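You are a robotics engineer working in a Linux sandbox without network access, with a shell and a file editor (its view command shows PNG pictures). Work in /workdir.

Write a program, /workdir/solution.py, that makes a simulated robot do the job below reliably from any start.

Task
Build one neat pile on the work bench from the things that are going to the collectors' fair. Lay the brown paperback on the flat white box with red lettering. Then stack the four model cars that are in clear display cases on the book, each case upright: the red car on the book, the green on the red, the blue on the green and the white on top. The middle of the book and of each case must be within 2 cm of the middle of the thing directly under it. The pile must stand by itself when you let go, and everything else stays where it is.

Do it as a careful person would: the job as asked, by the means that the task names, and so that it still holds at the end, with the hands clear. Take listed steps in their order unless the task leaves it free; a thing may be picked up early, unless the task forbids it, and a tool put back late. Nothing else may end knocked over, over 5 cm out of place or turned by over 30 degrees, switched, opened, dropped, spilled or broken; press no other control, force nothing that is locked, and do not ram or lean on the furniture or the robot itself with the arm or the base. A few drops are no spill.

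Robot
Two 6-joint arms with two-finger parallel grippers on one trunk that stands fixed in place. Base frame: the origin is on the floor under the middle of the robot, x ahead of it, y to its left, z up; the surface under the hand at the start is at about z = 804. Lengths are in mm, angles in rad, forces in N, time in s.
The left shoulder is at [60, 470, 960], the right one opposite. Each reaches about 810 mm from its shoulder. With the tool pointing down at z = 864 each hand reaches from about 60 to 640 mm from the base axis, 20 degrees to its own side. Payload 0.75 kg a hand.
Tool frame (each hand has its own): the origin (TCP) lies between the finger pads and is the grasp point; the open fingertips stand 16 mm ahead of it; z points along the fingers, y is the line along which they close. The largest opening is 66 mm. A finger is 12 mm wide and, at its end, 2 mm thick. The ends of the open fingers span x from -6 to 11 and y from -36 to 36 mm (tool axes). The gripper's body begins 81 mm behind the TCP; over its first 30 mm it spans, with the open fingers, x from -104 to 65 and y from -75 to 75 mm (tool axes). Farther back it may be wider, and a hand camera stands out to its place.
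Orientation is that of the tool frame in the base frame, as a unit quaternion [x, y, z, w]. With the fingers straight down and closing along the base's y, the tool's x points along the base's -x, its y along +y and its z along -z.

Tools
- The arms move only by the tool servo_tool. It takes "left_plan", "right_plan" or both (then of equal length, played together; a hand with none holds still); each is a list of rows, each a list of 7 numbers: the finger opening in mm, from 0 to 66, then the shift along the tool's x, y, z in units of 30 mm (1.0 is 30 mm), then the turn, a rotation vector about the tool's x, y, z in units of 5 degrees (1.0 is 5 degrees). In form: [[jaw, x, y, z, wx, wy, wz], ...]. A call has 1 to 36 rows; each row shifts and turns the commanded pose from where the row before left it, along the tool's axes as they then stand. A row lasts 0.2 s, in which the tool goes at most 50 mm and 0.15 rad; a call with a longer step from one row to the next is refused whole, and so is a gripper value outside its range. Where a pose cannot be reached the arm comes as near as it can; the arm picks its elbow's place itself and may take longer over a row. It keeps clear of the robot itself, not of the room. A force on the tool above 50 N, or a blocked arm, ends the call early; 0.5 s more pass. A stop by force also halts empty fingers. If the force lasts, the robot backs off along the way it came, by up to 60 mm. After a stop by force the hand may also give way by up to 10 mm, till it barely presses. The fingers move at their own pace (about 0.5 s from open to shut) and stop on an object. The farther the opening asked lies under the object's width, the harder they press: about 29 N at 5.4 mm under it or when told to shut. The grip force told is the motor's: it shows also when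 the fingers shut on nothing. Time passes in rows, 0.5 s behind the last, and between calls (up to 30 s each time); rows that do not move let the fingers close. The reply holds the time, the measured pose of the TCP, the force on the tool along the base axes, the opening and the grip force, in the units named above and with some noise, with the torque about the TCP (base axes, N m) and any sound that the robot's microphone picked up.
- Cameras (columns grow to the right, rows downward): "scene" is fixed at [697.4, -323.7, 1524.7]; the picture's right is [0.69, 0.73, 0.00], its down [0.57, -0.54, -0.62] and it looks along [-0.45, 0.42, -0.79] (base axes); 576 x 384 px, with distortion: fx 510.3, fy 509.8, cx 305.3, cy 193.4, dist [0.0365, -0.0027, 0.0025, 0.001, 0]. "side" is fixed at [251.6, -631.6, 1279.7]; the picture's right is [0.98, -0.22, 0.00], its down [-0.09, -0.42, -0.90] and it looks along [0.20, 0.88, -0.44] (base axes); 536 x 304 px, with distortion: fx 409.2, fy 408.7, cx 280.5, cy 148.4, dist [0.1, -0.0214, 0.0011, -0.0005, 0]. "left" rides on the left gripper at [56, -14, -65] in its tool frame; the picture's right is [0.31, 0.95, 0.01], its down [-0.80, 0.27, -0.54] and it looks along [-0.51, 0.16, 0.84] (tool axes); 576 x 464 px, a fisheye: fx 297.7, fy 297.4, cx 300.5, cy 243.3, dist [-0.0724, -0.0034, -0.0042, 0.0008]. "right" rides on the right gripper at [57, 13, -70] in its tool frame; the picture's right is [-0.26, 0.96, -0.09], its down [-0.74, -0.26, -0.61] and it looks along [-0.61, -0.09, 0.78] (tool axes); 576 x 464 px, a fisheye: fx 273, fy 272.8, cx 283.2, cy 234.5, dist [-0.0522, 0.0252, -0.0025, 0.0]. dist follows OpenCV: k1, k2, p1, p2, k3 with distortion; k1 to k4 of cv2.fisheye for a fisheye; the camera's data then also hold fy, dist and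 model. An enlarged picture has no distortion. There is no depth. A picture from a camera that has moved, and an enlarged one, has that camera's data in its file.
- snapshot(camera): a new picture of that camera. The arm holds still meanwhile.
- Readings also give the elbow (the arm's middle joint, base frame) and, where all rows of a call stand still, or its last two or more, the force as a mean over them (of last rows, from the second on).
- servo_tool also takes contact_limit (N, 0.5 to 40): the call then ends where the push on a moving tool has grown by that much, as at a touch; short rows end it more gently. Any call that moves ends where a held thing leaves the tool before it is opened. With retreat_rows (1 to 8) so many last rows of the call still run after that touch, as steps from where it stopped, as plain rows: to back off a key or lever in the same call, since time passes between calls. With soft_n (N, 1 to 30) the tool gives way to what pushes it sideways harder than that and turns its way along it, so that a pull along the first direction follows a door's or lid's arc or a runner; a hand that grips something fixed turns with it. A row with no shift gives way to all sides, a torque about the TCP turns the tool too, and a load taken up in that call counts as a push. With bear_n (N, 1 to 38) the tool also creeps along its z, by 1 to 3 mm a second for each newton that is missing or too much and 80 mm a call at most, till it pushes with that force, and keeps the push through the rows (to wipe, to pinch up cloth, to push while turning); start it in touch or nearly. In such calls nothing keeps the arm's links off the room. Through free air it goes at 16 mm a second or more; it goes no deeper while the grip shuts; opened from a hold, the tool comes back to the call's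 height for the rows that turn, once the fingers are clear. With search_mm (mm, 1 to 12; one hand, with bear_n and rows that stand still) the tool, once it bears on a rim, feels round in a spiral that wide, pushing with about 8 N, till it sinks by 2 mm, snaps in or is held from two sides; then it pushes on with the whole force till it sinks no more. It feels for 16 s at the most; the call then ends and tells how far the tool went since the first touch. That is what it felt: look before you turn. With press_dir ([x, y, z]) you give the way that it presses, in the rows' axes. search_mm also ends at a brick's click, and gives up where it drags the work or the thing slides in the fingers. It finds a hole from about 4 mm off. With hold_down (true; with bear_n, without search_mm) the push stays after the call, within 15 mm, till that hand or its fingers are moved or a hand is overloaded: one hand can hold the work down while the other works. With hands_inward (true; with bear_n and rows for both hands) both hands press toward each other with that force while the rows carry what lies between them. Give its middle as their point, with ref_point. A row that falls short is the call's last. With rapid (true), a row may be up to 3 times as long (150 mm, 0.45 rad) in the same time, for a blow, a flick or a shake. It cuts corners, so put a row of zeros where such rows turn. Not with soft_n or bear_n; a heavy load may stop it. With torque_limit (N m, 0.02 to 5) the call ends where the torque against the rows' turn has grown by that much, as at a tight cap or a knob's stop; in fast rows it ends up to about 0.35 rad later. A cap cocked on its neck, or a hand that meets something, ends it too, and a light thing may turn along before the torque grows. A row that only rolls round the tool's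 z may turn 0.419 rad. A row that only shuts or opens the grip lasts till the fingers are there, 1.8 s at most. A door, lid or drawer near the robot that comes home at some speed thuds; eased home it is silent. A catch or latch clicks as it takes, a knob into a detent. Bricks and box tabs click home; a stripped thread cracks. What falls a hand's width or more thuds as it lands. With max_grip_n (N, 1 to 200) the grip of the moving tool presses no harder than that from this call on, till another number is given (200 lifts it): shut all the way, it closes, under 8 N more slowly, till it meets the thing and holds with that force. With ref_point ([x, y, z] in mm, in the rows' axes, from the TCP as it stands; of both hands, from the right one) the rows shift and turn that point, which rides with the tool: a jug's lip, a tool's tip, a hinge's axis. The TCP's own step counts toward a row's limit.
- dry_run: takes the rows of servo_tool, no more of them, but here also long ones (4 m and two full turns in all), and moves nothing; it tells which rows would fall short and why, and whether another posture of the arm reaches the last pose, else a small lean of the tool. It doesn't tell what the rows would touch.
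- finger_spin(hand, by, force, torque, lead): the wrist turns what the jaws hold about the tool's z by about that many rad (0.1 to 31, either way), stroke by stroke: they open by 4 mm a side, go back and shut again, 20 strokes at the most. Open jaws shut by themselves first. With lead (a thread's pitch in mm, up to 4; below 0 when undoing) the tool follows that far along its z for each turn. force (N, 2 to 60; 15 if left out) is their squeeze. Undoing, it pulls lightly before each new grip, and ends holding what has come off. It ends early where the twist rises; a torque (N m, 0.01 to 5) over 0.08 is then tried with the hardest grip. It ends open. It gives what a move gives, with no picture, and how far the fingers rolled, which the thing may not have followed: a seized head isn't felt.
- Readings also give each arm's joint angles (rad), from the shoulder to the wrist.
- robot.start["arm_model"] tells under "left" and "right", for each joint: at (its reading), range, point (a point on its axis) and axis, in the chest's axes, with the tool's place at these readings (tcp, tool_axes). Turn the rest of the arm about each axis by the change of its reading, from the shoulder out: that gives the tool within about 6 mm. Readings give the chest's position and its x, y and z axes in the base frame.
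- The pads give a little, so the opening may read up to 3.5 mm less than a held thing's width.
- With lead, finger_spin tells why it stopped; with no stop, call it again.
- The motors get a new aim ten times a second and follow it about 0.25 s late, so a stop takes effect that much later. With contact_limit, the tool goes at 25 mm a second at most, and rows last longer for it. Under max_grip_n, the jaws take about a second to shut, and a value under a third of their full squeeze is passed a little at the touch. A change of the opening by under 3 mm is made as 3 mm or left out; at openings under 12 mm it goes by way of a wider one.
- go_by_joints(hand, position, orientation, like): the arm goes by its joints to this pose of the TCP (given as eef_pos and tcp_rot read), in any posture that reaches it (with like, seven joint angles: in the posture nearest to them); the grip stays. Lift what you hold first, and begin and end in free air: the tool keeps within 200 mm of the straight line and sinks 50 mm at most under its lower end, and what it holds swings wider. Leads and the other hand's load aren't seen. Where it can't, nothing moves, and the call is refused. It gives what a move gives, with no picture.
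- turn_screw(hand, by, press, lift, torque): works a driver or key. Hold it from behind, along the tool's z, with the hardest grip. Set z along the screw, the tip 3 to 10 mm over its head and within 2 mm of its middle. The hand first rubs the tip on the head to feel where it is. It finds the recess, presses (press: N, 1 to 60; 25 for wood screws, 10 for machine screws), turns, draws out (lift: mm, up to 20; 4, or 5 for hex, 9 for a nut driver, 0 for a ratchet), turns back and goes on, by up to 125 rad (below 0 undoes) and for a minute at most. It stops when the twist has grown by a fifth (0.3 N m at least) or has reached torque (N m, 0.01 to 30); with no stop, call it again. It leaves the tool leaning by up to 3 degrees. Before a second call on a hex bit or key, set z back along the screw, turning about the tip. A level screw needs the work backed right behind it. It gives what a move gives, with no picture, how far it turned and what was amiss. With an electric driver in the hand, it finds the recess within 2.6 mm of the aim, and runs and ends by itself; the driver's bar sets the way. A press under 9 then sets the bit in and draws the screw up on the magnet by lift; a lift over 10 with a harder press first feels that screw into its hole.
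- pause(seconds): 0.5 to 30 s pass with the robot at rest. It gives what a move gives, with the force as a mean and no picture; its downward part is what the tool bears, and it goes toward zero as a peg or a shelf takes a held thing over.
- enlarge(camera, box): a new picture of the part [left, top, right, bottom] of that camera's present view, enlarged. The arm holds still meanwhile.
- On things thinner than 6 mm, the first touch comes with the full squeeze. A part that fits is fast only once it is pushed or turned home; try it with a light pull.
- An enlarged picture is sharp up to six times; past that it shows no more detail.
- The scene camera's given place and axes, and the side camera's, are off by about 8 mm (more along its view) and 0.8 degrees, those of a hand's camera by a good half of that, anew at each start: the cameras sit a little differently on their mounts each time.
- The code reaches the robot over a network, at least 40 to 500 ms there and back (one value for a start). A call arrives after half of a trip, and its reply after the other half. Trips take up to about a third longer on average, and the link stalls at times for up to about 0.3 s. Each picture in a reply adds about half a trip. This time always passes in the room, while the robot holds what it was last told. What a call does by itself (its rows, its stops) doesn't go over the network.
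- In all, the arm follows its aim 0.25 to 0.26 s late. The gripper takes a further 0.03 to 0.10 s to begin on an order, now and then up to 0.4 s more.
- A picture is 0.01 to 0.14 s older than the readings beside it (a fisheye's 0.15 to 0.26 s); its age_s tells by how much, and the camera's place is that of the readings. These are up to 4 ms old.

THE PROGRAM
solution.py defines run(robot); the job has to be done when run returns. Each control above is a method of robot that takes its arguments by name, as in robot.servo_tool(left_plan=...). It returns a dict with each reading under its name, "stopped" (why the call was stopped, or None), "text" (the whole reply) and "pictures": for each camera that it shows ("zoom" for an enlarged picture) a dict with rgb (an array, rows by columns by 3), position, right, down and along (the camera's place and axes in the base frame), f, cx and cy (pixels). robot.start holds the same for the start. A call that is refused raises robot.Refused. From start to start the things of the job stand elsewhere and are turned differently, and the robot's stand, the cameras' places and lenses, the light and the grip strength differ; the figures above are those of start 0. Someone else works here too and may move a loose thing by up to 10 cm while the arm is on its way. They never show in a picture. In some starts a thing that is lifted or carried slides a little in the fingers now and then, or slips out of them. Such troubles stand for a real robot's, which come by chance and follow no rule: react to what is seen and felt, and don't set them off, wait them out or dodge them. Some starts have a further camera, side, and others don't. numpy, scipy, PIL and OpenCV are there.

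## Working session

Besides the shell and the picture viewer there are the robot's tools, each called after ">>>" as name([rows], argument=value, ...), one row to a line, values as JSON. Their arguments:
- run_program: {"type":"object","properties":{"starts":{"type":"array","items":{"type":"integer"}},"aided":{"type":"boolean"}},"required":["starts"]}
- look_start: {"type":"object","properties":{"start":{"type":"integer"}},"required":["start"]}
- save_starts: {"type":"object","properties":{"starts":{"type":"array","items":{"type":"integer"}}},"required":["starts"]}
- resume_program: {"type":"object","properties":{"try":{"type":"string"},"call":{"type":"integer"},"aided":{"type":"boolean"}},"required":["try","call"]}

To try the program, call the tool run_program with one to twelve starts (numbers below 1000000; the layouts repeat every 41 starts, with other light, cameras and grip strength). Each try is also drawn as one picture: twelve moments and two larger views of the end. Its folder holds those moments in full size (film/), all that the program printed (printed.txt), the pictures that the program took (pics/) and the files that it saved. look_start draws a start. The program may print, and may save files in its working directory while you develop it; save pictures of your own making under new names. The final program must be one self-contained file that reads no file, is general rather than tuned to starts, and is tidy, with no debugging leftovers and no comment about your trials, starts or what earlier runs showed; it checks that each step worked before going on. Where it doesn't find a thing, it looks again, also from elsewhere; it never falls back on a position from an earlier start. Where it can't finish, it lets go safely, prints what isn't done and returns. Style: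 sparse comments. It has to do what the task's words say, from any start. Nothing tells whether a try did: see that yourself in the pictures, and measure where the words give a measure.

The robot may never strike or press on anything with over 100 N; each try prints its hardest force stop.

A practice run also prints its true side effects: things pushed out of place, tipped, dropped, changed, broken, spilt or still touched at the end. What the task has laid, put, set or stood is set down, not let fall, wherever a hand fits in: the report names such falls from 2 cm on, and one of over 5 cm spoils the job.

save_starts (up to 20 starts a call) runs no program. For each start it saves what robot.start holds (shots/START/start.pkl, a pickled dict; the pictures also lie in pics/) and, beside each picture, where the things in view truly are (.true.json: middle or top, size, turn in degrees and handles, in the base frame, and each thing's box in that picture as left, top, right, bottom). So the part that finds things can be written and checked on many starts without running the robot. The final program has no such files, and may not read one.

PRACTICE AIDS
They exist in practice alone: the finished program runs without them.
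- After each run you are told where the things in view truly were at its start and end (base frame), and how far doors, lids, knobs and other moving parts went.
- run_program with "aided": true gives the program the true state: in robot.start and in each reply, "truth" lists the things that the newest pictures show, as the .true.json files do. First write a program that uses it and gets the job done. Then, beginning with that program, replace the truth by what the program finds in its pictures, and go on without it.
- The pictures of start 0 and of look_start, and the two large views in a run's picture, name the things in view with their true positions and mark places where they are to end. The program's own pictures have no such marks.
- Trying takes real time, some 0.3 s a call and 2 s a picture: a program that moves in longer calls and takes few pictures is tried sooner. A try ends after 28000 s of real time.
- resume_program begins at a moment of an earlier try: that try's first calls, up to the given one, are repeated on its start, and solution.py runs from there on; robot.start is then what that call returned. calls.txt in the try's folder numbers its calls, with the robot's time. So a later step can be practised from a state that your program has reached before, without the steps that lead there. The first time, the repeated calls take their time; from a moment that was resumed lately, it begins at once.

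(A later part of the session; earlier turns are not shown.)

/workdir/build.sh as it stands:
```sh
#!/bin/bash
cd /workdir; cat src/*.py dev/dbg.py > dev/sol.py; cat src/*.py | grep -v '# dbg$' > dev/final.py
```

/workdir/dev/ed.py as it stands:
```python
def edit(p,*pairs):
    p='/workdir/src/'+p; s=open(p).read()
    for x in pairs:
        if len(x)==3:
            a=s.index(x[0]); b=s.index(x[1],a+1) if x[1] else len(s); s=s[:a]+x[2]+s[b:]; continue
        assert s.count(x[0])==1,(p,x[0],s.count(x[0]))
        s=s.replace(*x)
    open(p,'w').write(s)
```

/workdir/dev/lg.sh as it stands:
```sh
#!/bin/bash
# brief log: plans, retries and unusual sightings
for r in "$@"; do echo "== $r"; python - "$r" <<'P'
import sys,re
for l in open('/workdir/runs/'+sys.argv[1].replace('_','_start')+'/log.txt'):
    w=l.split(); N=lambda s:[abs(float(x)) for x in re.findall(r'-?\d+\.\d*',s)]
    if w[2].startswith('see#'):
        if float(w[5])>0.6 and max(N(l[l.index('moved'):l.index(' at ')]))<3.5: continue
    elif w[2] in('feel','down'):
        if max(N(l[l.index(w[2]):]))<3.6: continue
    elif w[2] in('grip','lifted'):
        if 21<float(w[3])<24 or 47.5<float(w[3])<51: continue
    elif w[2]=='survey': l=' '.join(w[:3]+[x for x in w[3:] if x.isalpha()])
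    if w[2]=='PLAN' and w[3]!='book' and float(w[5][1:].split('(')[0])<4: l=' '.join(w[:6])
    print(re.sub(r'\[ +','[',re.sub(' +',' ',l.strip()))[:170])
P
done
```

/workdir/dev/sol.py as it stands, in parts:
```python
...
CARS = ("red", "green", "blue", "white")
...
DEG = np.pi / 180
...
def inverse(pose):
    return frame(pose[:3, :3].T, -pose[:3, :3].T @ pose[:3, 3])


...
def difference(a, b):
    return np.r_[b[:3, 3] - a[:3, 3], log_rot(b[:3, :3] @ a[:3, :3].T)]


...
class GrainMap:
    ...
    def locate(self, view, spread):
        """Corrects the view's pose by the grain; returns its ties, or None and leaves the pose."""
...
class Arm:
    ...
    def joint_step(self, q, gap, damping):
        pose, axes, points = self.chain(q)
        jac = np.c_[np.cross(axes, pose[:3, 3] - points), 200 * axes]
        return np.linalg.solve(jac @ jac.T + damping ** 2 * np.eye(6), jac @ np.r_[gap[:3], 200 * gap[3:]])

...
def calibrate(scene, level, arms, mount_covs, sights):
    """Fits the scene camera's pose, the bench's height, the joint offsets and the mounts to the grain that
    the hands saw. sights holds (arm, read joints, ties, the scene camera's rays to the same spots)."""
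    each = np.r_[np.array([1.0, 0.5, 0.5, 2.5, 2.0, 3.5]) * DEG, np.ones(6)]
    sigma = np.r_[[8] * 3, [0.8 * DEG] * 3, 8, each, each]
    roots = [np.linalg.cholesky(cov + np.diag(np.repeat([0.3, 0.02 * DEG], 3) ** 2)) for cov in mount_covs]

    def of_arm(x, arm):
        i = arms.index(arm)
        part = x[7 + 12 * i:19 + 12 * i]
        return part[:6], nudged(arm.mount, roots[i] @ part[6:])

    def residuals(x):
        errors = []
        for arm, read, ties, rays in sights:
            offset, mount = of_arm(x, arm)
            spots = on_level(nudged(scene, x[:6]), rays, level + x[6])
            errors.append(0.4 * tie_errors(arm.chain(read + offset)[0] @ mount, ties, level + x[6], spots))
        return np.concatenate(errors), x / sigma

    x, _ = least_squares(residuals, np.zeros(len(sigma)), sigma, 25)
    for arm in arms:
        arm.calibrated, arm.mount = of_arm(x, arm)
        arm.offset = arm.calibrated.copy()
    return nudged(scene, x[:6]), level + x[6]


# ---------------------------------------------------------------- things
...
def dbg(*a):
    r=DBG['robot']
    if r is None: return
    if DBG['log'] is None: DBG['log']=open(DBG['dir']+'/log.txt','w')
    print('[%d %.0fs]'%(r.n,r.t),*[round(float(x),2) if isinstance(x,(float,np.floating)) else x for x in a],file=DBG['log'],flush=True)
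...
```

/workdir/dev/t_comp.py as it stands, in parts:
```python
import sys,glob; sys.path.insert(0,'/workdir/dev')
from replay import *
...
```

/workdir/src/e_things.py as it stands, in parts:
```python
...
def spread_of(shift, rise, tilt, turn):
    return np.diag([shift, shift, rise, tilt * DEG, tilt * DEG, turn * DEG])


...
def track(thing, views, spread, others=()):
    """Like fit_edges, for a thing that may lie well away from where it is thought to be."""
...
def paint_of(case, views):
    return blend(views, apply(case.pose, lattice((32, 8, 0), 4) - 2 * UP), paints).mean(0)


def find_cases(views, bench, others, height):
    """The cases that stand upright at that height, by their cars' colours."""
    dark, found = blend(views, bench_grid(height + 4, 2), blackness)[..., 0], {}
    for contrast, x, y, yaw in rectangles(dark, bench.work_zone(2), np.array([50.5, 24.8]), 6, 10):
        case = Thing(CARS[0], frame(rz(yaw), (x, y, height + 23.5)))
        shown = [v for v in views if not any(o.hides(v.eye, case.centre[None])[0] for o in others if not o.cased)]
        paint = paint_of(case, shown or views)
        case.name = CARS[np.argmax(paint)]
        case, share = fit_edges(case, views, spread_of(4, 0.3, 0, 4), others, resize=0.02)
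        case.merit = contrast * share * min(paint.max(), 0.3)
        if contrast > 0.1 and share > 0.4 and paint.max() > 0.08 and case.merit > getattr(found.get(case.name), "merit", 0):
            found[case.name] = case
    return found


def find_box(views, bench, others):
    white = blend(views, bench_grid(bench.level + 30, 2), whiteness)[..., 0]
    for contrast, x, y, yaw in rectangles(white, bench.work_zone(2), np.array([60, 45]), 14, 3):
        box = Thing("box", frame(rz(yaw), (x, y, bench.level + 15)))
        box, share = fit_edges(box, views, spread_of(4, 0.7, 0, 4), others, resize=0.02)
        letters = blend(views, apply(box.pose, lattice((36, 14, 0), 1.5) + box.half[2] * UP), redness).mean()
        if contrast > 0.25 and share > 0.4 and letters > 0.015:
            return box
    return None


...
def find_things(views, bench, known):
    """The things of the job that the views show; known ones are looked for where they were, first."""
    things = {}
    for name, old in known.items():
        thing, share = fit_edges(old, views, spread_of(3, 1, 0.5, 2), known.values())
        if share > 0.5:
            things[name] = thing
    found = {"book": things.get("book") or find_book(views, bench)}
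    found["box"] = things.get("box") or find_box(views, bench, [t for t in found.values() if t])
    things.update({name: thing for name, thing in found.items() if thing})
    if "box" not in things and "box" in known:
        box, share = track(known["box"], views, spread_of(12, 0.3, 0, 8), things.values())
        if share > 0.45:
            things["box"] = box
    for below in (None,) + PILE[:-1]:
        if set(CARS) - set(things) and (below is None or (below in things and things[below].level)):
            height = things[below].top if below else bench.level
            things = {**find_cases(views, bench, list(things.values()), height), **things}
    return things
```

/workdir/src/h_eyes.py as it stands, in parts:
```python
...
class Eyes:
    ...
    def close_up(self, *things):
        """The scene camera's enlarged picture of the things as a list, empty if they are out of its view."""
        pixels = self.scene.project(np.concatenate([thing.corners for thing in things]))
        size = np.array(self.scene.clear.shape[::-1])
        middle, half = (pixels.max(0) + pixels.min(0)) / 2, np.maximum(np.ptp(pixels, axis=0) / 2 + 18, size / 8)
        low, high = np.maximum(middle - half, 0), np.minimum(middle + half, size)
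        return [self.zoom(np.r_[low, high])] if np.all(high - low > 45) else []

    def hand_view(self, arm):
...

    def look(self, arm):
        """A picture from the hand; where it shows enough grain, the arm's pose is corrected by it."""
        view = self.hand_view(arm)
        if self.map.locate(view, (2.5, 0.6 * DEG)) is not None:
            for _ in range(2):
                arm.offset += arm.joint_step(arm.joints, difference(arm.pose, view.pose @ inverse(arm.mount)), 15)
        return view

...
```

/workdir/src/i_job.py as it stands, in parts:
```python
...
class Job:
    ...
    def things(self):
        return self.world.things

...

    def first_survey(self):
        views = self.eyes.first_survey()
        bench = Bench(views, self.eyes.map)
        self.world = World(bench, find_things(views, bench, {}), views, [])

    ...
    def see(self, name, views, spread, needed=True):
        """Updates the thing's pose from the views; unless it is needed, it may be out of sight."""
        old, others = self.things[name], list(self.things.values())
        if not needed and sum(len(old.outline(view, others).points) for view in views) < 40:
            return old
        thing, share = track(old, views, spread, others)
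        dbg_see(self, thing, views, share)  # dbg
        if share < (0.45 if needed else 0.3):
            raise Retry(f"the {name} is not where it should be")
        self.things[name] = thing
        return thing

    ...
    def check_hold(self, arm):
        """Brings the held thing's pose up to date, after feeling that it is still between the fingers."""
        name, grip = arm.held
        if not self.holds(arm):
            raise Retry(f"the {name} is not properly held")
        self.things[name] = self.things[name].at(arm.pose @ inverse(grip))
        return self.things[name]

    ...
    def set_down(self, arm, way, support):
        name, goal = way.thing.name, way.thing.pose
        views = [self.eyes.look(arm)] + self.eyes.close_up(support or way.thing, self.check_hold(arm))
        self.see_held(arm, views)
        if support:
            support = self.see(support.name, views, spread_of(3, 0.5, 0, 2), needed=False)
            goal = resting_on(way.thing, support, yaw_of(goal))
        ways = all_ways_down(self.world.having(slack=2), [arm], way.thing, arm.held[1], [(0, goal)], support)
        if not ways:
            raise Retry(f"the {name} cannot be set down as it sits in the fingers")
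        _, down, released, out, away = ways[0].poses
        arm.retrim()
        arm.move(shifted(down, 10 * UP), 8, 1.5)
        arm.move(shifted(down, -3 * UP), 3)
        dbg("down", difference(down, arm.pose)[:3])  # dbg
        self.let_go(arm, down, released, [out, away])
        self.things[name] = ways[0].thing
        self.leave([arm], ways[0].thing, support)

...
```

View /workdir/view/a.png

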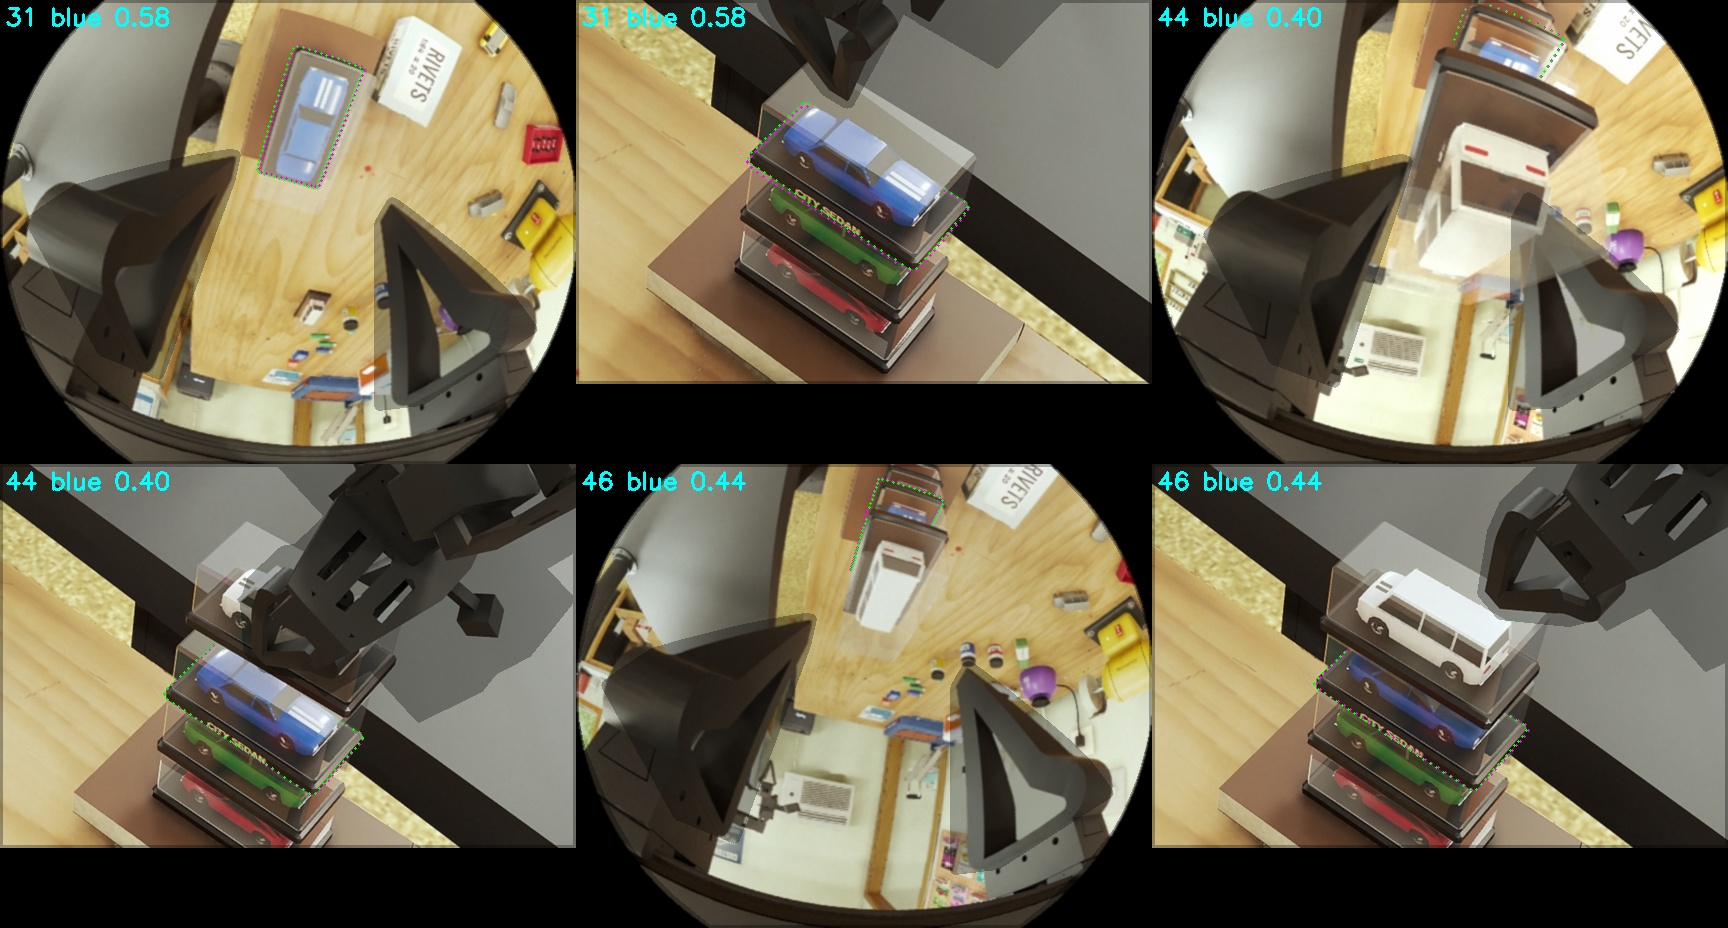

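```bash
cd /workdir && cat > /tmp/e.py <<'E'
import sys; sys.path.insert(0,'/workdir/dev')
from ed import edit
edit('e_things.py',
('letters > 0.015','letters > 0.005'),
('def find_cases(','''def evidence(thing, share, views, level):
    """The outline's share, and more where a piled case shows its car: dark edges show poorly against the pile."""
    piled = thing.cased and thing.bottom > level + 40
    return share + 0.22 * (piled and any(paint_of(thing, [view])[CARS.index(thing.name)] > 0.15 for view in views))


def find_cases('''),
('        if share > 0.5:\n            things[name] = thing','        if evidence(thing, share, views, bench.level) > 0.5:\n            things[name] = thing'))
edit('h_eyes.py',
('    def look(self, arm):','    def first_survey',
'''    def look(self, arm, landmark=None, others=()):
        """A picture from the hand. The arm's pose is corrected by the grain in it or, short of that, by the landmark."""
        view = self.hand_view(arm)
        ties = self.map.locate(view, (2.5, 0.6 * DEG))
        if landmark and (ties is None or len(ties[0]) < 30):
            seen, share = track(landmark, [view], spread_of(6, 4, 0.5, 0.7), others)
            dbg("landmark", share, difference(seen.pose, landmark.pose)[:3])  # dbg
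            if share > 0.6:
                view.pose = landmark.pose @ inverse(seen.pose) @ view.pose
        for _ in range(2):
            arm.offset += arm.joint_step(arm.joints, difference(arm.pose, view.pose @ inverse(arm.mount)), 15)
        return view

'''))
edit('i_job.py',
('        if share < (0.45 if needed else 0.3):','        if evidence(thing, share, views, self.world.bench.level) < (0.45 if needed else 0.3):'),
('''        views = [self.eyes.look(arm)] + self.eyes.close_up(support or way.thing, self.check_hold(arm))
''','''        arm.offset = arm.calibrated.copy()
        views = [self.eyes.look(arm, name == "book" and support, [self.check_hold(arm)])]
        views += self.eyes.close_up(support or way.thing, self.check_hold(arm))
'''))
E
python /tmp/e.py && ./build.sh
```

```text
(no output)
```

>>> run_program(starts=[8,17,18,19,20,21,22,24,28,32])

```text
start 8: the program ran to its end; ended at 404 s after 226 calls; force stops 0; side effects: none; picture: runs/022_start8/film.png
truly, at the start (base frame, mm): paperback middle [456.0, 143.0, 851.0], turned 88.0 degrees; document box middle [312.0, 100.0, 818.0], turned -37.0 degrees; cased model car middle [464.0, 15.0, 826.0], turned -5.0 degrees; cased model car middle [587.0, 7.0, 826.0], turned -11.0 degrees; cased model car middle [331.0, -131.0, 826.0], turned -84.0 degrees; cased model car middle [524.0, -257.0, 826.0], turned -77.0 degrees; parts box middle [459.0, 234.0, 830.0], turned -92.0 degrees; paint jar cap middle [592.0, -203.0, 843.0], turned -82.0 degrees; dull fastback body shell middle [563.0, 229.0, 811.0], turned -78.0 degrees; paint jar middle [592.0, -203.0, 820.0], turned -82.0 degrees; paint jar cap middle [641.0, -97.0, 843.0], turned -41.0 degrees; paint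 jar middle [641.0, -97.0, 820.0], turned -41.0 degrees; flat rechargeable battery middle [615.0, -288.0, 810.0], turned 3.0 degrees; dull van body shell middle [653.0, 107.0, 816.0], turned -144.0 degrees; front wheels middle [630.0, 328.0, 820.0], turned to -0.0 degrees (shut 0.0, open 360.0); rebuilt sedan middle [619.0, 348.0, 814.0], turned -60.0 degrees
truly, at the end (base frame, mm): paperback middle [310.0, 100.0, 843.0], turned 93.0 degrees; document box middle [312.0, 100.0, 818.0], turned -37.0 degrees; cased model car middle [311.0, 99.0, 878.0], turned 52.0 degrees; cased model car middle [312.0, 100.0, 925.0], turned -128.0 degrees; cased model car middle [313.0, 99.0, 972.0], turned -128.0 degrees; cased model car middle [313.0, 100.0, 1019.0], turned 52.0 degrees; resin window mould middle [525.0, -476.0, 810.0], turned -77.0 degrees; parts box middle [459.0, 234.0, 830.0], turned -92.0 degrees; rear wheels middle [559.0, 528.0, 818.0], turned to -0.0 degrees (shut 0.0, open 360.0); resin window mould middle [553.0, -570.0, 810.0], turned -82.0 degrees; rebuilt coupe middle [580.0, 517.0, 813.0], turned -28.0 degrees
truly, parts that move: front wheels turns from 0 (shut) to 360 (open) degrees: -0 at the start, -0 to -0 on the way, -0 at the end; rear wheels turns from 0 (shut) to 360 (open) degrees: -0 at the start, -0 to -0 on the way, -0 at the end; rear wheels turns from 0 (shut) to 360 (open) degrees: -0 at the start, -0 to -0 on the way, -0 at the end; rear wheels turns from 0 (shut) to 360 (open) degrees: -0 at the start, -0 to -0 on the way, -0 at the end; front wheels turns from 0 (shut) to 360 (open) degrees: -0 at the start, -0 to -0 on the way, -0 at the end; front wheels turns from 0 (shut) to 360 (open) degrees: -0 at the start, -0 to -0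 on the way, -0 at the end; battery contact spring slides from 0 (shut) to 2 (open) mm: -0 at the start, -0 to -0 on the way, -0 at the end; drill feed lever turns from 0 (shut) to 62 (open) degrees: -0 at the start, -0 to -0 on the way, -0 at the end

start 17: the program ran to its end; ended at 958 s after 543 calls; force stops 0; side effects: none; picture: runs/022_start17/film.png
truly, at the start (base frame, mm): paperback middle [484.0, 157.0, 855.0], turned 90.0 degrees; document box middle [396.0, 57.0, 809.0], turned -62.0 degrees; cased model car middle [548.0, 79.0, 818.0], turned 17.0 degrees; cased model car middle [494.0, -219.0, 818.0], turned -13.0 degrees; cased model car middle [336.0, -177.0, 818.0], turned -81.0 degrees; cased model car middle [507.0, -328.0, 818.0], turned -103.0 degrees; scrap sedan middle [588.0, 684.0, 805.0], turned -100.0 degrees; paint jar cap middle [619.0, -112.0, 834.0], turned -73.0 degrees; flat rechargeable battery middle [611.0, -222.0, 801.0], turned -9.0 degrees; paint jar middle [619.0, -112.0, 811.0], turned -73.0 degrees; scrap coupe middle [628.0, 784.0, 804.0], turned -84.0 degrees; flat rechargeable battery middle [649.0, -307.0, 801.0], turned 13.0 degrees; flat rechargeable battery middle [623.0, -357.0, 801.0], turned 14.0 degrees; rear wheels middle [637.0, 557.0, 810.0], turned to -0.0 degrees (shut 0.0, open 360.0); torn mould middle [574.0, 890.0, 802.0], turned 78.0 degrees; resin window mould middle [560.0, -438.0, 801.0], turned -116.0 degrees
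truly, at the end (base frame, mm): paperback middle [396.0, 56.0, 835.0], turned 73.0 degrees; document box middle [396.0, 58.0, 809.0], turned -62.0 degrees; cased model car middle [396.0, 54.0, 869.0], turned -62.0 degrees; cased model car middle [395.0, 55.0, 916.0], turned 117.0 degrees; cased model car middle [396.0, 54.0, 963.0], turned -63.0 degrees; cased model car middle [398.0, 54.0, 1010.0], turned -63.0 degrees; parts box middle [469.0, 283.0, 820.0], turned -90.0 degrees; resin window mould middle [560.0, -438.0, 801.0], turned -116.0 degrees; resin window mould middle [582.0, -550.0, 801.0], turned -111.0 degrees
truly, parts that move: rear wheels turns from 0 (shut) to 360 (open) degrees: -0 at the start, -0 to -0 on the way, -0 at the end; front wheels turns from 0 (shut) to 360 (open) degrees: -0 at the start, -0 to -0 on the way, -0 at the end; rear wheels turns from 0 (shut) to 360 (open) degrees: -0 at the start, -0 to -0 on the way, -0 at the end; front wheels turns from 0 (shut) to 360 (open) degrees: -0 at the start, -0 to -0 on the way, -0 at the end; rear wheels turns from 0 (shut) to 360 (open) degrees: -0 at the start, -0 to -0 on the way, -0 at the end; front wheels turns from 0 (shut) to 360 (open) degrees: -0 at the start, -0 to -0 on the way, -0 at the end; battery contact spring slides from 0 (shut) to 2 (open) mm: -0 at the start, -0 to -0 on the way, -0 at the end; sealer switch turns from -12 (shut) to 12 (open) degrees: -12 at the start, -12 to -12 on the way, -12 at the end
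the book cannot be set down as it sits in the fingers
there is no place for the book
the white is not where it should be
the white is not where it should be

start 18: the simulator could not run this start; take another

start 19: the program ran to its end; ended at 377 s after 226 calls; force stops 0; side effects: none; picture: runs/022_start19/film.png
truly, at the start (base frame, mm): paperback middle [478.0, 279.0, 871.0], turned -93.0 degrees; document box middle [349.0, 5.0, 824.0], turned 36.0 degrees; cased model car middle [543.0, 117.0, 832.0], turned 12.0 degrees; cased model car middle [523.0, 6.0, 832.0], turned -13.0 degrees; cased model car middle [295.0, -190.0, 832.0], turned -104.0 degrees; cased model car middle [475.0, -182.0, 832.0], turned -81.0 degrees; parts box middle [478.0, 278.0, 834.0], turned -93.0 degrees; paint jar cap middle [602.0, -159.0, 849.0], turned -131.0 degrees; paint jar middle [602.0, -159.0, 826.0], turned -131.0 degrees; flat rechargeable battery middle [578.0, -233.0, 816.0], turned 45.0 degrees; dull fastback body shell middle [580.0, 283.0, 817.0], turned -84.0 degrees; flat rechargeable battery middle [612.0, -287.0, 816.0], turned 11.0 degrees; dull van body shell middle [669.0, 144.0, 822.0], turned -121.0 degrees; paint jar cap middle [693.0, -110.0, 849.0], turned -104.0 degrees; polishing compound bar middle [676.0, -10.0, 821.0], turned -32.0 degrees; paint jar middle [693.0, -110.0, 826.0], turned -104.0 degrees
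truly, at the end (base frame, mm): paperback middle [353.0, 6.0, 849.0], turned 98.0 degrees; document box middle [349.0, 5.0, 824.0], turned 36.0 degrees; cased model car middle [353.0, 5.0, 884.0], turned -53.0 degrees; cased model car middle [352.0, 4.0, 931.0], turned -53.0 degrees; cased model car middle [350.0, 4.0, 978.0], turned -53.0 degrees; cased model car middle [350.0, 5.0, 1025.0], turned -53.0 degrees; parts box middle [478.0, 282.0, 834.0], turned -95.0 degrees; resin window mould middle [523.0, -434.0, 816.0], turned -105.0 degrees; resin window mould middle [578.0, -535.0, 816.0], turned -139.0 degrees
truly, parts that move: front wheels turns from 0 (shut) to 360 (open) degrees: -0 at the start, -0 to -0 on the way, -0 at the end; rear wheels turns from 0 (shut) to 360 (open) degrees: -0 at the start, -0 to -0 on the way, -0 at the end; front wheels turns from 0 (shut) to 360 (open) degrees: -0 at the start, -0 to -0 on the way, -0 at the end; rear wheels turns from 0 (shut) to 360 (open) degrees: -0 at the start, -0 to -0 on the way, -0 at the end; rear wheels turns from 0 (shut) to 360 (open) degrees: -0 at the start, -0 to -0 on the way, -0 at the end; front wheels turns from 0 (shut) to 360 (open) degrees: -0 at the start, -0 to -0 on the way, -0 at the end; battery contact spring slides from 0 (shut) to 2 (open) mm: -0 at the start, -0 to -0 on the way, -0 at the end; press lever turns from 0 (shut) to 85 (open) degrees: -0 at the start, -0 to -0 on the way, -0 at the end

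start 20: the program did not end by itself; ended at 106 s after 58 calls; force stops 0; side effects: none; picture: runs/022_start20/film.png
truly, at the start (base frame, mm): paperback middle [441.0, 279.0, 871.0], turned -89.0 degrees; document box middle [302.0, 189.0, 824.0], turned -157.0 degrees; cased model car middle [524.0, 168.0, 832.0], turned -5.0 degrees; cased model car middle [432.0, 12.0, 832.0], turned 19.0 degrees; cased model car middle [292.0, -134.0, 832.0], turned -86.0 degrees; cased model car middle [528.0, -213.0, 832.0], turned -92.0 degrees; paint jar cap middle [563.0, -115.0, 849.0], turned -100.0 degrees; paint jar middle [563.0, -115.0, 826.0], turned -100.0 degrees; parts box middle [441.0, 278.0, 834.0], turned -89.0 degrees; paint jar cap middle [663.0, -50.0, 849.0], turned -98.0 degrees; paint jar cap middle [663.0, -141.0, 849.0], turned -77.0 degrees; paint jar middle [663.0, -50.0, 826.0], turned -98.0 degrees; paint jar middle [663.0, -141.0, 826.0], turned -77.0 degrees; flat rechargeable battery middle [545.0, -356.0, 816.0], turned -4.0 degrees; flat rechargeable battery middle [651.0, -259.0, 816.0], turned 13.0 degrees; dull fastback body shell middle [540.0, 271.0, 817.0], turned -94.0 degrees
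truly, at the end (base frame, mm): paperback middle [441.0, 279.0, 871.0], turned -89.0 degrees; document box middle [302.0, 189.0, 824.0], turned -157.0 degrees; cased model car middle [524.0, 168.0, 832.0], turned -5.0 degrees; cased model car middle [432.0, 12.0, 832.0], turned 19.0 degrees; cased model car middle [292.0, -134.0, 832.0], turned -86.0 degrees; cased model car middle [528.0, -213.0, 832.0], turned -92.0 degrees; rear wheels middle [529.0, 418.0, 826.0], turned to -0.0 degrees (shut 0.0, open 360.0); rebuilt sedan middle [529.0, 395.0, 820.0], turned -90.0 degrees; front wheels middle [529.0, 372.0, 826.0], turned to -0.0 degrees (shut 0.0, open 360.0); parts box middle [441.0, 278.0, 834.0], turned -89.0 degrees; dull fastback body shell middle [540.0, 271.0, 817.0], turned -94.0 degrees; window tray middle [661.0, 397.0, 819.0], turned -44.0 degrees; front wheels middle [624.0, 524.0, 824.0], turned to -0.0 degrees (shut 0.0, open 360.0); rebuilt coupe middle [642.0, 539.0, 819.0], turned -141.0 degrees; rear wheels middle [660.0, 553.0, 824.0], turned to -0.0 degrees (shut 0.0, open 360.0); scrap sedan middle [556.0, 679.0, 820.0], turned -99.0 degrees
truly, parts that move: rear wheels turns from 0 (shut) to 360 (open) degrees: -0 at the start, -0 to -0 on the way, -0 at the end; front wheels turns from 0 (shut) to 360 (open) degrees: -0 at the start, -0 to -0 on the way, -0 at the end; front wheels turns from 0 (shut) to 360 (open) degrees: -0 at the start, -0 to -0 on the way, -0 at the end; rear wheels turns from 0 (shut) to 360 (open) degrees: -0 at the start, -0 to -0 on the way, -0 at the end; front wheels turns from 0 (shut) to 360 (open) degrees: -0 at the start, -0 to -0 on the way, -0 at the end; rear wheels turns from 0 (shut) to 360 (open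) degrees: -0 at the start, -0 to -0 on the way, -0 at the end; press lever turns from 0 (shut) to 85 (open) degrees: -0 at the start, -0 to -0 on the way, -0 at the end; battery contact spring slides from 0 (shut) to 2 (open) mm: -0 at the start, -0 to -0 on the way, -0 at the end

start 21: the simulator could not run this start; take another

start 22: the program ran to its end; ended at 492 s after 288 calls; force stops 0; side effects: none; picture: runs/022_start22/film.png
truly, at the start (base frame, mm): paperback middle [415.0, 275.0, 864.0], turned -88.0 degrees; document box middle [333.0, 129.0, 814.0], turned -4.0 degrees; cased model car middle [502.0, 149.0, 823.0], turned 11.0 degrees; cased model car middle [491.0, 44.0, 823.0], turned 13.0 degrees; cased model car middle [309.0, 0.0, 823.0], turned -99.0 degrees; cased model car middle [448.0, -68.0, 823.0], turned -71.0 degrees; paint jar cap middle [546.0, -143.0, 840.0], turned -91.0 degrees; paint jar cap middle [574.0, -80.0, 840.0], turned -59.0 degrees; paint jar middle [546.0, -143.0, 816.0], turned -91.0 degrees; paint jar middle [574.0, -80.0, 816.0], turned -59.0 degrees; parts box middle [415.0, 274.0, 826.0], turned -88.0 degrees; flat rechargeable battery middle [571.0, -246.0, 807.0], turned -15.0 degrees; flat rechargeable battery middle [551.0, -315.0, 807.0], turned 17.0 degrees; paint jar cap middle [685.0, -166.0, 840.0], turned -74.0 degrees; paint jar middle [685.0, -166.0, 816.0], turned -74.0 degrees; dull fastback body shell middle [530.0, 322.0, 808.0], turned -46.0 degrees
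truly, at the end (base frame, mm): paperback middle [336.0, 129.0, 840.0], turned -103.0 degrees; document box middle [332.0, 114.0, 814.0], turned -3.0 degrees; cased model car middle [336.0, 128.0, 875.0], turned -4.0 degrees; cased model car middle [337.0, 128.0, 922.0], turned -3.0 degrees; cased model car middle [339.0, 128.0, 969.0], turned 176.0 degrees; cased model car middle [339.0, 128.0, 1016.0], turned -3.0 degrees; parts box middle [416.0, 274.0, 826.0], turned -87.0 degrees; rear wheels middle [523.0, 547.0, 815.0], turned to -0.0 degrees (shut 0.0, open 360.0); rebuilt coupe middle [536.0, 528.0, 810.0], turned -54.0 degrees; front wheels middle [549.0, 510.0, 815.0], turned to -0.0 degrees (shut 0.0, open 360.0); rear wheels middle [548.0, 397.0, 817.0], turned to -0.0 degrees (shut 0.0, open 360.0); resin window mould middle [560.0, -451.0, 806.0], turned -88.0 degrees; resin window mould middle [563.0, -521.0, 806.0], turned -78.0 degrees; dull fastback body shell middle [530.0, 322.0, 808.0], turned -46.0 degrees; rebuilt sedan middle [562.0, 378.0, 811.0], turned -54.0 degrees; flat rechargeable battery middle [551.0, -315.0, 807.0], turned 17.0 degrees
truly, parts that move: rear wheels turns from 0 (shut) to 360 (open) degrees: -0 at the start, -0 to -0 on the way, -0 at the end; front wheels turns from 0 (shut) to 360 (open) degrees: -0 at the start, -0 to -0 on the way, -0 at the end; rear wheels turns from 0 (shut) to 360 (open) degrees: -0 at the start, -0 to -0 on the way, -0 at the end; front wheels turns from 0 (shut) to 360 (open) degrees: -0 at the start, -0 to -0 on the way, -0 at the end; press lever turns from 0 (shut) to 85 (open) degrees: -0 at the start, -0 to -0 on the way, -0 at the end; front wheels turns from 0 (shut) to 360 (open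) degrees: -0 at the start, -0 to -0 on the way, -0 at the end; rear wheels turns from 0 (shut) to 360 (open) degrees: -0 at the start, -0 to -0 on the way, -0 at the end; buffing wheel turns from 0 (shut) to 360 (open) degrees: 0 at the start, 0 to 0 on the way, 0 at the end

start 24: the program ran to its end; ended at 597 s after 341 calls; force stops 0; side effects: none; picture: runs/022_start24/film.png
truly, at the start (base frame, mm): paperback middle [473.0, 224.0, 865.0], turned -90.0 degrees; document box middle [355.0, 96.0, 823.0], turned 177.0 degrees; cased model car middle [508.0, 116.0, 831.0], turned 0.0 degrees; cased model car middle [515.0, -157.0, 831.0], turned -9.0 degrees; cased model car middle [321.0, -314.0, 831.0], turned -107.0 degrees; cased model car middle [418.0, -217.0, 831.0], turned -81.0 degrees; parts box middle [473.0, 223.0, 831.0], turned -94.0 degrees; paint jar cap middle [595.0, -228.0, 848.0], turned -130.0 degrees; paint jar middle [595.0, -228.0, 825.0], turned -130.0 degrees; flat rechargeable battery middle [552.0, -331.0, 815.0], turned 6.0 degrees; dull van body shell middle [592.0, 48.0, 822.0], turned -123.0 degrees; paint jar cap middle [680.0, -140.0, 848.0], turned -104.0 degrees; paint jar middle [680.0, -140.0, 825.0], turned -104.0 degrees; flat rechargeable battery middle [594.0, -376.0, 815.0], turned -3.0 degrees; dull fastback body shell middle [610.0, 202.0, 816.0], turned -83.0 degrees; resin window mould middle [510.0, -461.0, 815.0], turned -107.0 degrees
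truly, at the end (base frame, mm): paperback middle [356.0, 94.0, 849.0], turned 101.0 degrees; document box middle [355.0, 96.0, 823.0], turned 177.0 degrees; cased model car middle [357.0, 94.0, 883.0], turned 88.0 degrees; cased model car middle [359.0, 93.0, 930.0], turned 87.0 degrees; cased model car middle [357.0, 93.0, 977.0], turned -96.0 degrees; cased model car middle [357.0, 94.0, 1024.0], turned -96.0 degrees; resin window mould middle [510.0, -461.0, 815.0], turned -107.0 degrees; parts box middle [473.0, 223.0, 831.0], turned -94.0 degrees; resin window mould middle [566.0, -578.0, 815.0], turned -65.0 degrees; flat rechargeable battery middle [552.0, -331.0, 815.0], turned 6.0 degrees; front wheels middle [553.0, 308.0, 825.0], turned to -0.0 degrees (shut 0.0, open 360.0); flat rechargeable battery middle [592.0, -416.0, 815.0], turned 3.0 degrees
truly, parts that move: front wheels turns from 0 (shut) to 360 (open) degrees: -0 at the start, -0 to -0 on the way, -0 at the end; rear wheels turns from 0 (shut) to 360 (open) degrees: -0 at the start, -0 to -0 on the way, -0 at the end; front wheels turns from 0 (shut) to 360 (open) degrees: -0 at the start, -0 to -0 on the way, -0 at the end; rear wheels turns from 0 (shut) to 360 (open) degrees: -0 at the start, -0 to -0 on the way, -0 at the end; front wheels turns from 0 (shut) to 360 (open) degrees: -0 at the start, -0 to -0 on the way, -0 at the end; rear wheels turns from 0 (shut) to 360 (open) degrees: -0 at the start, -0 to -0 on the way, -0 at the end; battery contact spring slides from 0 (shut) to 2 (open) mm: -0 at the start, -0 to -0 on the way, -0 at the end; sealer switch turns from -12 (shut) to 12 (open) degrees: -12 at the start, -12 to -12 on the way, -12 at the end
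a move was stopped: stopped in row 6 (right hand): the held thing left the tool; the commanded pose is now the measured one

start 28: the program ran to its end; ended at 781 s after 430 calls; force stops 0; side effects: none; picture: runs/022_start28/film.png
truly, at the start (base frame, mm): paperback middle [456.0, 155.0, 860.0], turned 90.0 degrees; document box middle [317.0, 196.0, 814.0], turned 84.0 degrees; cased model car middle [529.0, 68.0, 823.0], turned 1.0 degrees; cased model car middle [455.0, -1.0, 823.0], turned -17.0 degrees; cased model car middle [336.0, -59.0, 823.0], turned -77.0 degrees; cased model car middle [373.0, -173.0, 823.0], turned -80.0 degrees; parts box middle [421.0, 262.0, 825.0], turned -90.0 degrees; paint jar cap middle [547.0, -109.0, 840.0], turned -60.0 degrees; dull van body shell middle [577.0, 180.0, 813.0], turned -68.0 degrees; paint jar middle [547.0, -109.0, 816.0], turned -60.0 degrees; dull fastback body shell middle [557.0, 324.0, 808.0], turned -79.0 degrees; flat rechargeable battery middle [559.0, -274.0, 807.0], turned -32.0 degrees; front wheels middle [520.0, 434.0, 817.0], turned to -0.0 degrees (shut 0.0, open 360.0); wheel axle middle [649.0, 273.0, 808.0], turned -37.0 degrees; flat rechargeable battery middle [551.0, -323.0, 807.0], turned -1.0 degrees; polishing compound bar middle [666.0, 14.0, 811.0], turned -29.0 degrees
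truly, at the end (base frame, mm): paperback middle [312.0, 191.0, 840.0], turned 162.0 degrees; document box middle [317.0, 196.0, 814.0], turned 84.0 degrees; cased model car middle [314.0, 190.0, 875.0], turned -66.0 degrees; cased model car middle [315.0, 187.0, 922.0], turned -66.0 degrees; cased model car middle [316.0, 188.0, 969.0], turned -66.0 degrees; cased model car middle [315.0, 188.0, 1016.0], turned -68.0 degrees; resin window mould middle [499.0, -440.0, 806.0], turned -44.0 degrees; parts box middle [421.0, 262.0, 825.0], turned -90.0 degrees; front wheels middle [520.0, 434.0, 817.0], turned to -0.0 degrees (shut 0.0, open 360.0); rebuilt sedan middle [535.0, 452.0, 811.0], turned -132.0 degrees; rear wheels middle [551.0, 469.0, 817.0], turned to -0.0 degrees (shut 0.0, open 360.0); resin window mould middle [542.0, -538.0, 806.0], turned -80.0 degrees; charged rechargeable battery middle [571.0, -405.0, 807.0], turned -50.0 degrees; flat rechargeable battery middle [551.0, -323.0, 807.0], turned -1.0 degrees
truly, parts that move: front wheels turns from 0 (shut) to 360 (open) degrees: -0 at the start, -0 to -0 on the way, -0 at the end; rear wheels turns from 0 (shut) to 360 (open) degrees: -0 at the start, -0 to -0 on the way, -0 at the end; rear wheels turns from 0 (shut) to 360 (open) degrees: -0 at the start, -0 to -0 on the way, -0 at the end; rear wheels turns from 0 (shut) to 360 (open) degrees: -0 at the start, -0 to -0 on the way, -0 at the end; front wheels turns from 0 (shut) to 360 (open) degrees: -0 at the start, -0 to -0 on the way, -0 at the end; front wheels turns from 0 (shut) to 360 (open) degrees: -0 at the start, -0 to -0 on the way, -0 at the end; press lever turns from 0 (shut) to 85 (open) degrees: -0 at the start, -0 to -0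 on the way, -0 at the end; buffer switch turns from -12 (shut) to 12 (open) degrees: -12 at the start, -12 to -12 on the way, -12 at the end
the green is not where it should be
a move was stopped: stopped in row 10 (right hand): the held thing left the tool; the commanded pose is now the measured one

start 32: the program ran to its end; ended at 421 s after 256 calls; force stops 0; side effects: none; picture: runs/022_start32/film.png
truly, at the start (base frame, mm): paperback middle [443.0, 187.0, 856.0], turned 93.0 degrees; document box middle [354.0, 99.0, 811.0], turned 35.0 degrees; cased model car middle [513.0, 144.0, 820.0], turned -14.0 degrees; cased model car middle [544.0, 0.0, 820.0], turned 3.0 degrees; cased model car middle [301.0, -67.0, 820.0], turned -75.0 degrees; cased model car middle [558.0, -190.0, 820.0], turned -94.0 degrees; parts box middle [437.0, 276.0, 821.0], turned -86.0 degrees; paint jar cap middle [633.0, -156.0, 837.0], turned -54.0 degrees; paint jar middle [633.0, -156.0, 813.0], turned -54.0 degrees; flat rechargeable battery middle [601.0, -284.0, 804.0], turned -18.0 degrees; paint jar cap middle [686.0, -99.0, 837.0], turned -138.0 degrees; flat rechargeable battery middle [635.0, -234.0, 804.0], turned 52.0 degrees; paint jar middle [686.0, -99.0, 813.0], turned -138.0 degrees; dull fastback body shell middle [540.0, 348.0, 805.0], turned -118.0 degrees; paint jar cap middle [720.0, -186.0, 837.0], turned -80.0 degrees; paint jar middle [720.0, -186.0, 813.0], turned -80.0 degrees
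truly, at the end (base frame, mm): paperback middle [355.0, 98.0, 837.0], turned 123.0 degrees; document box middle [355.0, 98.0, 811.0], turned 35.0 degrees; cased model car middle [356.0, 96.0, 871.0], turned 35.0 degrees; cased model car middle [357.0, 95.0, 918.0], turned 35.0 degrees; cased model car middle [357.0, 95.0, 965.0], turned -146.0 degrees; cased model car middle [355.0, 95.0, 1012.0], turned -145.0 degrees; parts box middle [437.0, 276.0, 821.0], turned -86.0 degrees; rebuilt sedan middle [516.0, 474.0, 808.0], turned -59.0 degrees; dull fastback body shell middle [540.0, 348.0, 805.0], turned -118.0 degrees
truly, parts that move: front wheels turns from 0 (shut) to 360 (open) degrees: -0 at the start, -0 to -0 on the way, -0 at the end; press lever turns from 0 (shut) to 85 (open) degrees: -0 at the start, -0 to -0 on the way, -0 at the end; front wheels turns from 0 (shut) to 360 (open) degrees: -0 at the start, -0 to -0 on the way, -0 at the end; rear wheels turns from 0 (shut) to 360 (open) degrees: -0 at the start, -0 to -0 on the way, -0 at the end; front wheels turns from 0 (shut) to 360 (open) degrees: -0 at the start, -0 to -0 on the way, -0 at the end; buffer switch turns from -12 (shut) to 12 (open) degrees: -12 at the start, -12 to -12 on the way, -12 at the end
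```

```bash
cd /workdir; ls runs/022_start20 runs/022_start18 runs/022_start21 | tr '\n' ' '; tail -3 runs/022_start20/printed.txt runs/022_start20/log.txt runs/022_start20/calls.txt | cut -c1-200; free -m | head -2; dev/lg.sh 022_8 022_17 022_19 022_22 022_24 022_28 022_32 | grep -v -E 'PLAN (red|green|blue|white) (left|right) c[0-3]\.'
```

```text
runs/022_start18: pics printed.txt rec.pkl solution.py  runs/022_start20: calls.txt film film.png log.txt pics printed.txt rec.pkl see001_0.jpg see001_1.jpg see002_0.jpg see003_0.jpg solution.py w1.pk  runs/022_start21: pics printed.txt rec.pkl solution.py                total        used        free      shared  buff/cache   available
Mem:            3984         364        3326          13         520        3620
== 022_8
[44 56s] PLAN book left c20.2(4.6 6.5) tip[-65. -37. 0.] head -58>-98 pitch 28>25 jaw66 [456.6 141.3 850.9] > [311.2 98.7 843.6] -128
[71 152s] landmark 0.86 [4. -1. -2.]
[185 336s] PLAN white right c4.7(2.1 0.0) tip[11. 0. -11.] head -77>51 pitch 51>51 jaw61 [522.7 -259.8 825.9] > [312.4 97.8 1018.8] -129
== 022_17
[44 60s] PLAN book left c9.0(0.4 3.9) tip[0. 35. 0.] head -0>27 pitch 11>25 jaw66 [482.4 155. 853. ] > [377.7 48.7 833.3] 117
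[73 136s] landmark 0.93 [1.3 0.1 -2.3]
[74 136s] see#6 book share 0.91 [69, 185] moved [10. 10.9 -8.8] [-2.6 4.5 -3.5] at [386.5 60.8 885.6]
[74 136s] RETRY the book cannot be set down as it sits in the fingers
[96 172s] survey green blue white red box book
[100 181s] RETRY there is no place for the book
[161 280s] survey green blue white red box book
[161 280s] PLAN book left c8.7(0.4 3.2) tip[12. 35. 0.] head -5>27 pitch 12>25 jaw66 [499.7 154. 853.1] > [377.7 49.1 833.2] 117
[189 338s] landmark 0.95 [1.2 -0.6 -0.4]
[200 359s] see#15 book share 0.89 [109, 223] moved [5.5 0.1 0.4] [0. 0.2 -0.4] at [381.7 48.4 833.3]
[200 359s] PUSH left 0.0 [11.9 6. 0. ]
[224 398s] PLAN red left c4.8(0.0 0.0) tip[16. 0. -11.] head 17>-63 pitch 62>62 jaw66 [545.6 76.3 815.6] > [392.9 54.4 867.5] -63
[317 561s] see#40 blue share 0.87 [51, 33] moved [0.5 1.2 4.1] [0.2 0.7 0.5] at [330.1 -178.8 893.6]
[330 587s] PLAN white right c16.0(0.0 0.0) tip[31. 0. 1.] head 77>117 pitch 32>32 jaw66 [501. -331.5 815.5] > [393.1 51.7 1009.2] 117
[342 611s] see#46 white share 0.00 [13] moved [0. 0. 0.] [0. 0. 0.] at [501.2 -331.5 815.5]
[342 611s] RETRY the white is not where it should be
[402 710s] survey green blue white red box book
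[402 710s] PLAN white right c24.0(0.0 0.0) tip[31. 0. 1.] head 77>117 pitch 32>32 jaw66 [501.1 -331.9 815.8] > [392.8 53. 1009. ] 117
[411 728s] see#48 white share 0.00 [13] moved [0. 0. 0.] [0. 0. 0.] at [501.2 -331.7 815.7]
[411 728s] RETRY the white is not where it should be
[471 827s] survey green blue white red box book
[505 885s] PLAN white right c7.7(0.0 0.0) tip[3. 0. 1.] head -0>117 pitch 32>32 jaw66 [494.6 -334.9 814.9] > [392.3 52.8 1009. ] 117
[532 937s] see#59 white share 0.86 [36, 0] moved [0.8 1.6 -15.4] [-0.7 -0.4 -0.8] at [390.3 58.8 1038.2]
[543 957s] see#64 red share 0.56 [55] moved [-0.3 -0.3 -0. ] [-0. -0. 0.6] at [391.9 53. 867. ]
== 022_19
[44 51s] PLAN book left c12.3(1.6 8.3) tip[59. -25. 0.] head 42>-98 pitch 25>25 jaw66 [473.5 281.8 873. ] > [344.1 6.2 850.6] 127
[75 118s] landmark 0.81 [-1.3 -2.9 -1.4]
[88 168s] see#9 box share 0.51 [38, 47] moved [-0.3 -0.7 -0.2] [0. 0. 1.2] at [343.7 5.8 824.5]
[121 218s] PLAN green left c4.3(3.6 0.0) tip[-2. 0. -11.] head -13>-53 pitch 62>62 jaw66 [519.2 8.1 833.7] > [346.8 6.9 932.7] 127
[188 317s] PLAN white right c4.0(0.0 0.0) tip[3. 0. -11.] head 99>127 pitch 51>51 jaw66 [471.6 -181. 833.5] > [345.3 5.8 1026.9] 127
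== 022_22
[46 59s] PLAN book left c8.6(0.1 3.4) tip[-12. 34. 0.] head 2>-94 pitch 6>25 jaw66 [417.9 274.1 864.7] > [335.6 143.8 841. ] -4
[76 138s] landmark 0.97 [-1. -0.1 -2.2]
[89 160s] see#8 book share 0.86 [167, 223] moved [3.5 -1.6 0.6] [0.5 0. -0.6] at [339. 142.2 841.7]
[89 160s] PUSH left 1.98 [-1.2 -15.6 0. ]
[288 491s] see#56 white share 0.46 [70] moved [-0.2 1.6 -0. ] [-0. -0. -2.] at [341.3 128.4 1018.1]
== 022_24
[44 58s] PLAN book left c9.3(0.8 6.8) tip[-61. 12. 0.] head -94>-93 pitch 12>25 jaw66 [474.8 225.1 868.4] > [355.7 98.2 851.3] -93
[70 141s] see#5 book share 0.86 [121, 155] moved [2.1 3.4 3.4] [-3.7 -4. 1.1] at [476. 225.9 911.7]
[73 148s] landmark 0.95 [-0.5 -3.9 -0.9]
[87 171s] PLAN red left c7.6(2.1 0.0) tip[-28. 0. -12.] head -180>-92 pitch 90>90 jaw61 [510.1 117. 833.6] > [356.8 95. 885.8] 88
[173 315s] see#29 blue share 0.51 [50, 11] moved [3.7 0.4 -15.6] [-9.6 3.2 1.4] at [323.7 -310.5 889.6]
[177 329s] see#30 blue share 0.82 [46, 34] moved [-1.2 -0.9 -8.6] [-7.3 0.2 0.9] at [355.7 98.3 998.3]
[182 340s] down [1.1 1.8 15.6]
[188 349s] see#32 blue share 0.90 [59, 23] moved [-0.4 -1.1 1.7] [-0. -0.3 -3.7] at [357.5 93.9 981.1]
[207 381s] RETRY a move was stopped: stopped in row 6 (right hand): the held thing left the tool; the commanded pose is now the measured one
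[267 472s] survey white green blue red book box
[290 509s] see#41 white share 0.85 [38, 23] moved [1.1 -0.6 -20.1] [3.3 2.1 -0.6] at [434.1 -214.9 883.8]
[324 566s] see#47 white share 0.93 [49, 48] moved [-0.3 -0. -5.1] [-0.5 -0.7 -0.4] at [382.4 -110.7 896.3]
[328 576s] see#48 white share 0.88 [49, 59] moved [-0.1 -0.1 -12.6] [-0.7 -0.6 0.1] at [358.1 93. 1040.7]
== 022_28
[45 59s] PLAN green left c19.3(7.6 0.0) tip[-31. 0. 0.] head -17>-90 pitch 51>51 jaw57 [459.4 -5.3 825.1] > [270. -168. 825.4] 90
[53 92s] see#2 green share 0.00 [41] moved [0. 0. 0.] [0. 0. 0.] at [459.7 -5.3 825.2]
[53 92s] RETRY the green is not where it should be
[113 213s] survey red white green blue book box
[129 256s] RETRY a move was stopped: stopped in row 10 (right hand): the held thing left the tool; the commanded pose is now the measured one
[190 348s] survey red white green blue book box
[190 348s] PLAN book right c24.5(0.6 18.9) tip[-46. 32. 0.] head 30>53 pitch 11>25 jaw66 [462.9 150.2 862.7] > [322.1 180.3 843. ] 113
[202 386s] see#8 book share 0.90 [152] moved [1.1 -4. 1.2] [0.2 -0. -0.3] at [463.6 149. 863.5]
[221 416s] landmark 0.9 [0.2 -1.7 1. ]
[234 439s] PUSH right 0.0 [-4.8 10.4 0. ]
[391 709s] PLAN white left c4.8(0.0 0.0) tip[-3. 0. -10.] head -81>-67 pitch 41>41 jaw66 [376.4 -176.6 825.6] > [320.9 185.7 1017.7] 113
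[430 780s] see#61 white share 0.59 [70] moved [-0.5 0.4 0. ] [-0. -0. 0.] at [320.1 186. 1017.4]
== 022_32
[46 56s] PLAN book left c10.3(0.4 4.8) tip[12. 34. 0.] head 3>-56 pitch 12>25 jaw66 [446.5 181.9 856.6] > [346.3 108.1 837.7] 34
[76 132s] landmark 0.93 [1. 0.7 -1.8]
[90 154s] PUSH left 0.25 [9.4 -14.1 0. ]
[209 340s] see#34 blue share 0.84 [47, 28] moved [0.3 -0.3 -6.8] [-1.1 1.7 -0.1] at [357.2 93.7 985.7]
[217 354s] PLAN white right c14.5(5.6 0.0) tip[-26. 0. -11.] head 85>33 pitch 62>62 jaw66 [555.2 -198.1 820.4] > [358.5 90.5 1013.5] 33
[240 390s] see#41 white share 0.94 [41, 60] moved [-0.7 0.7 -2.5] [-4.2 1.1 -0.5] at [556.1 -197.1 888.1]tail: option used in invalid context -- 3
```

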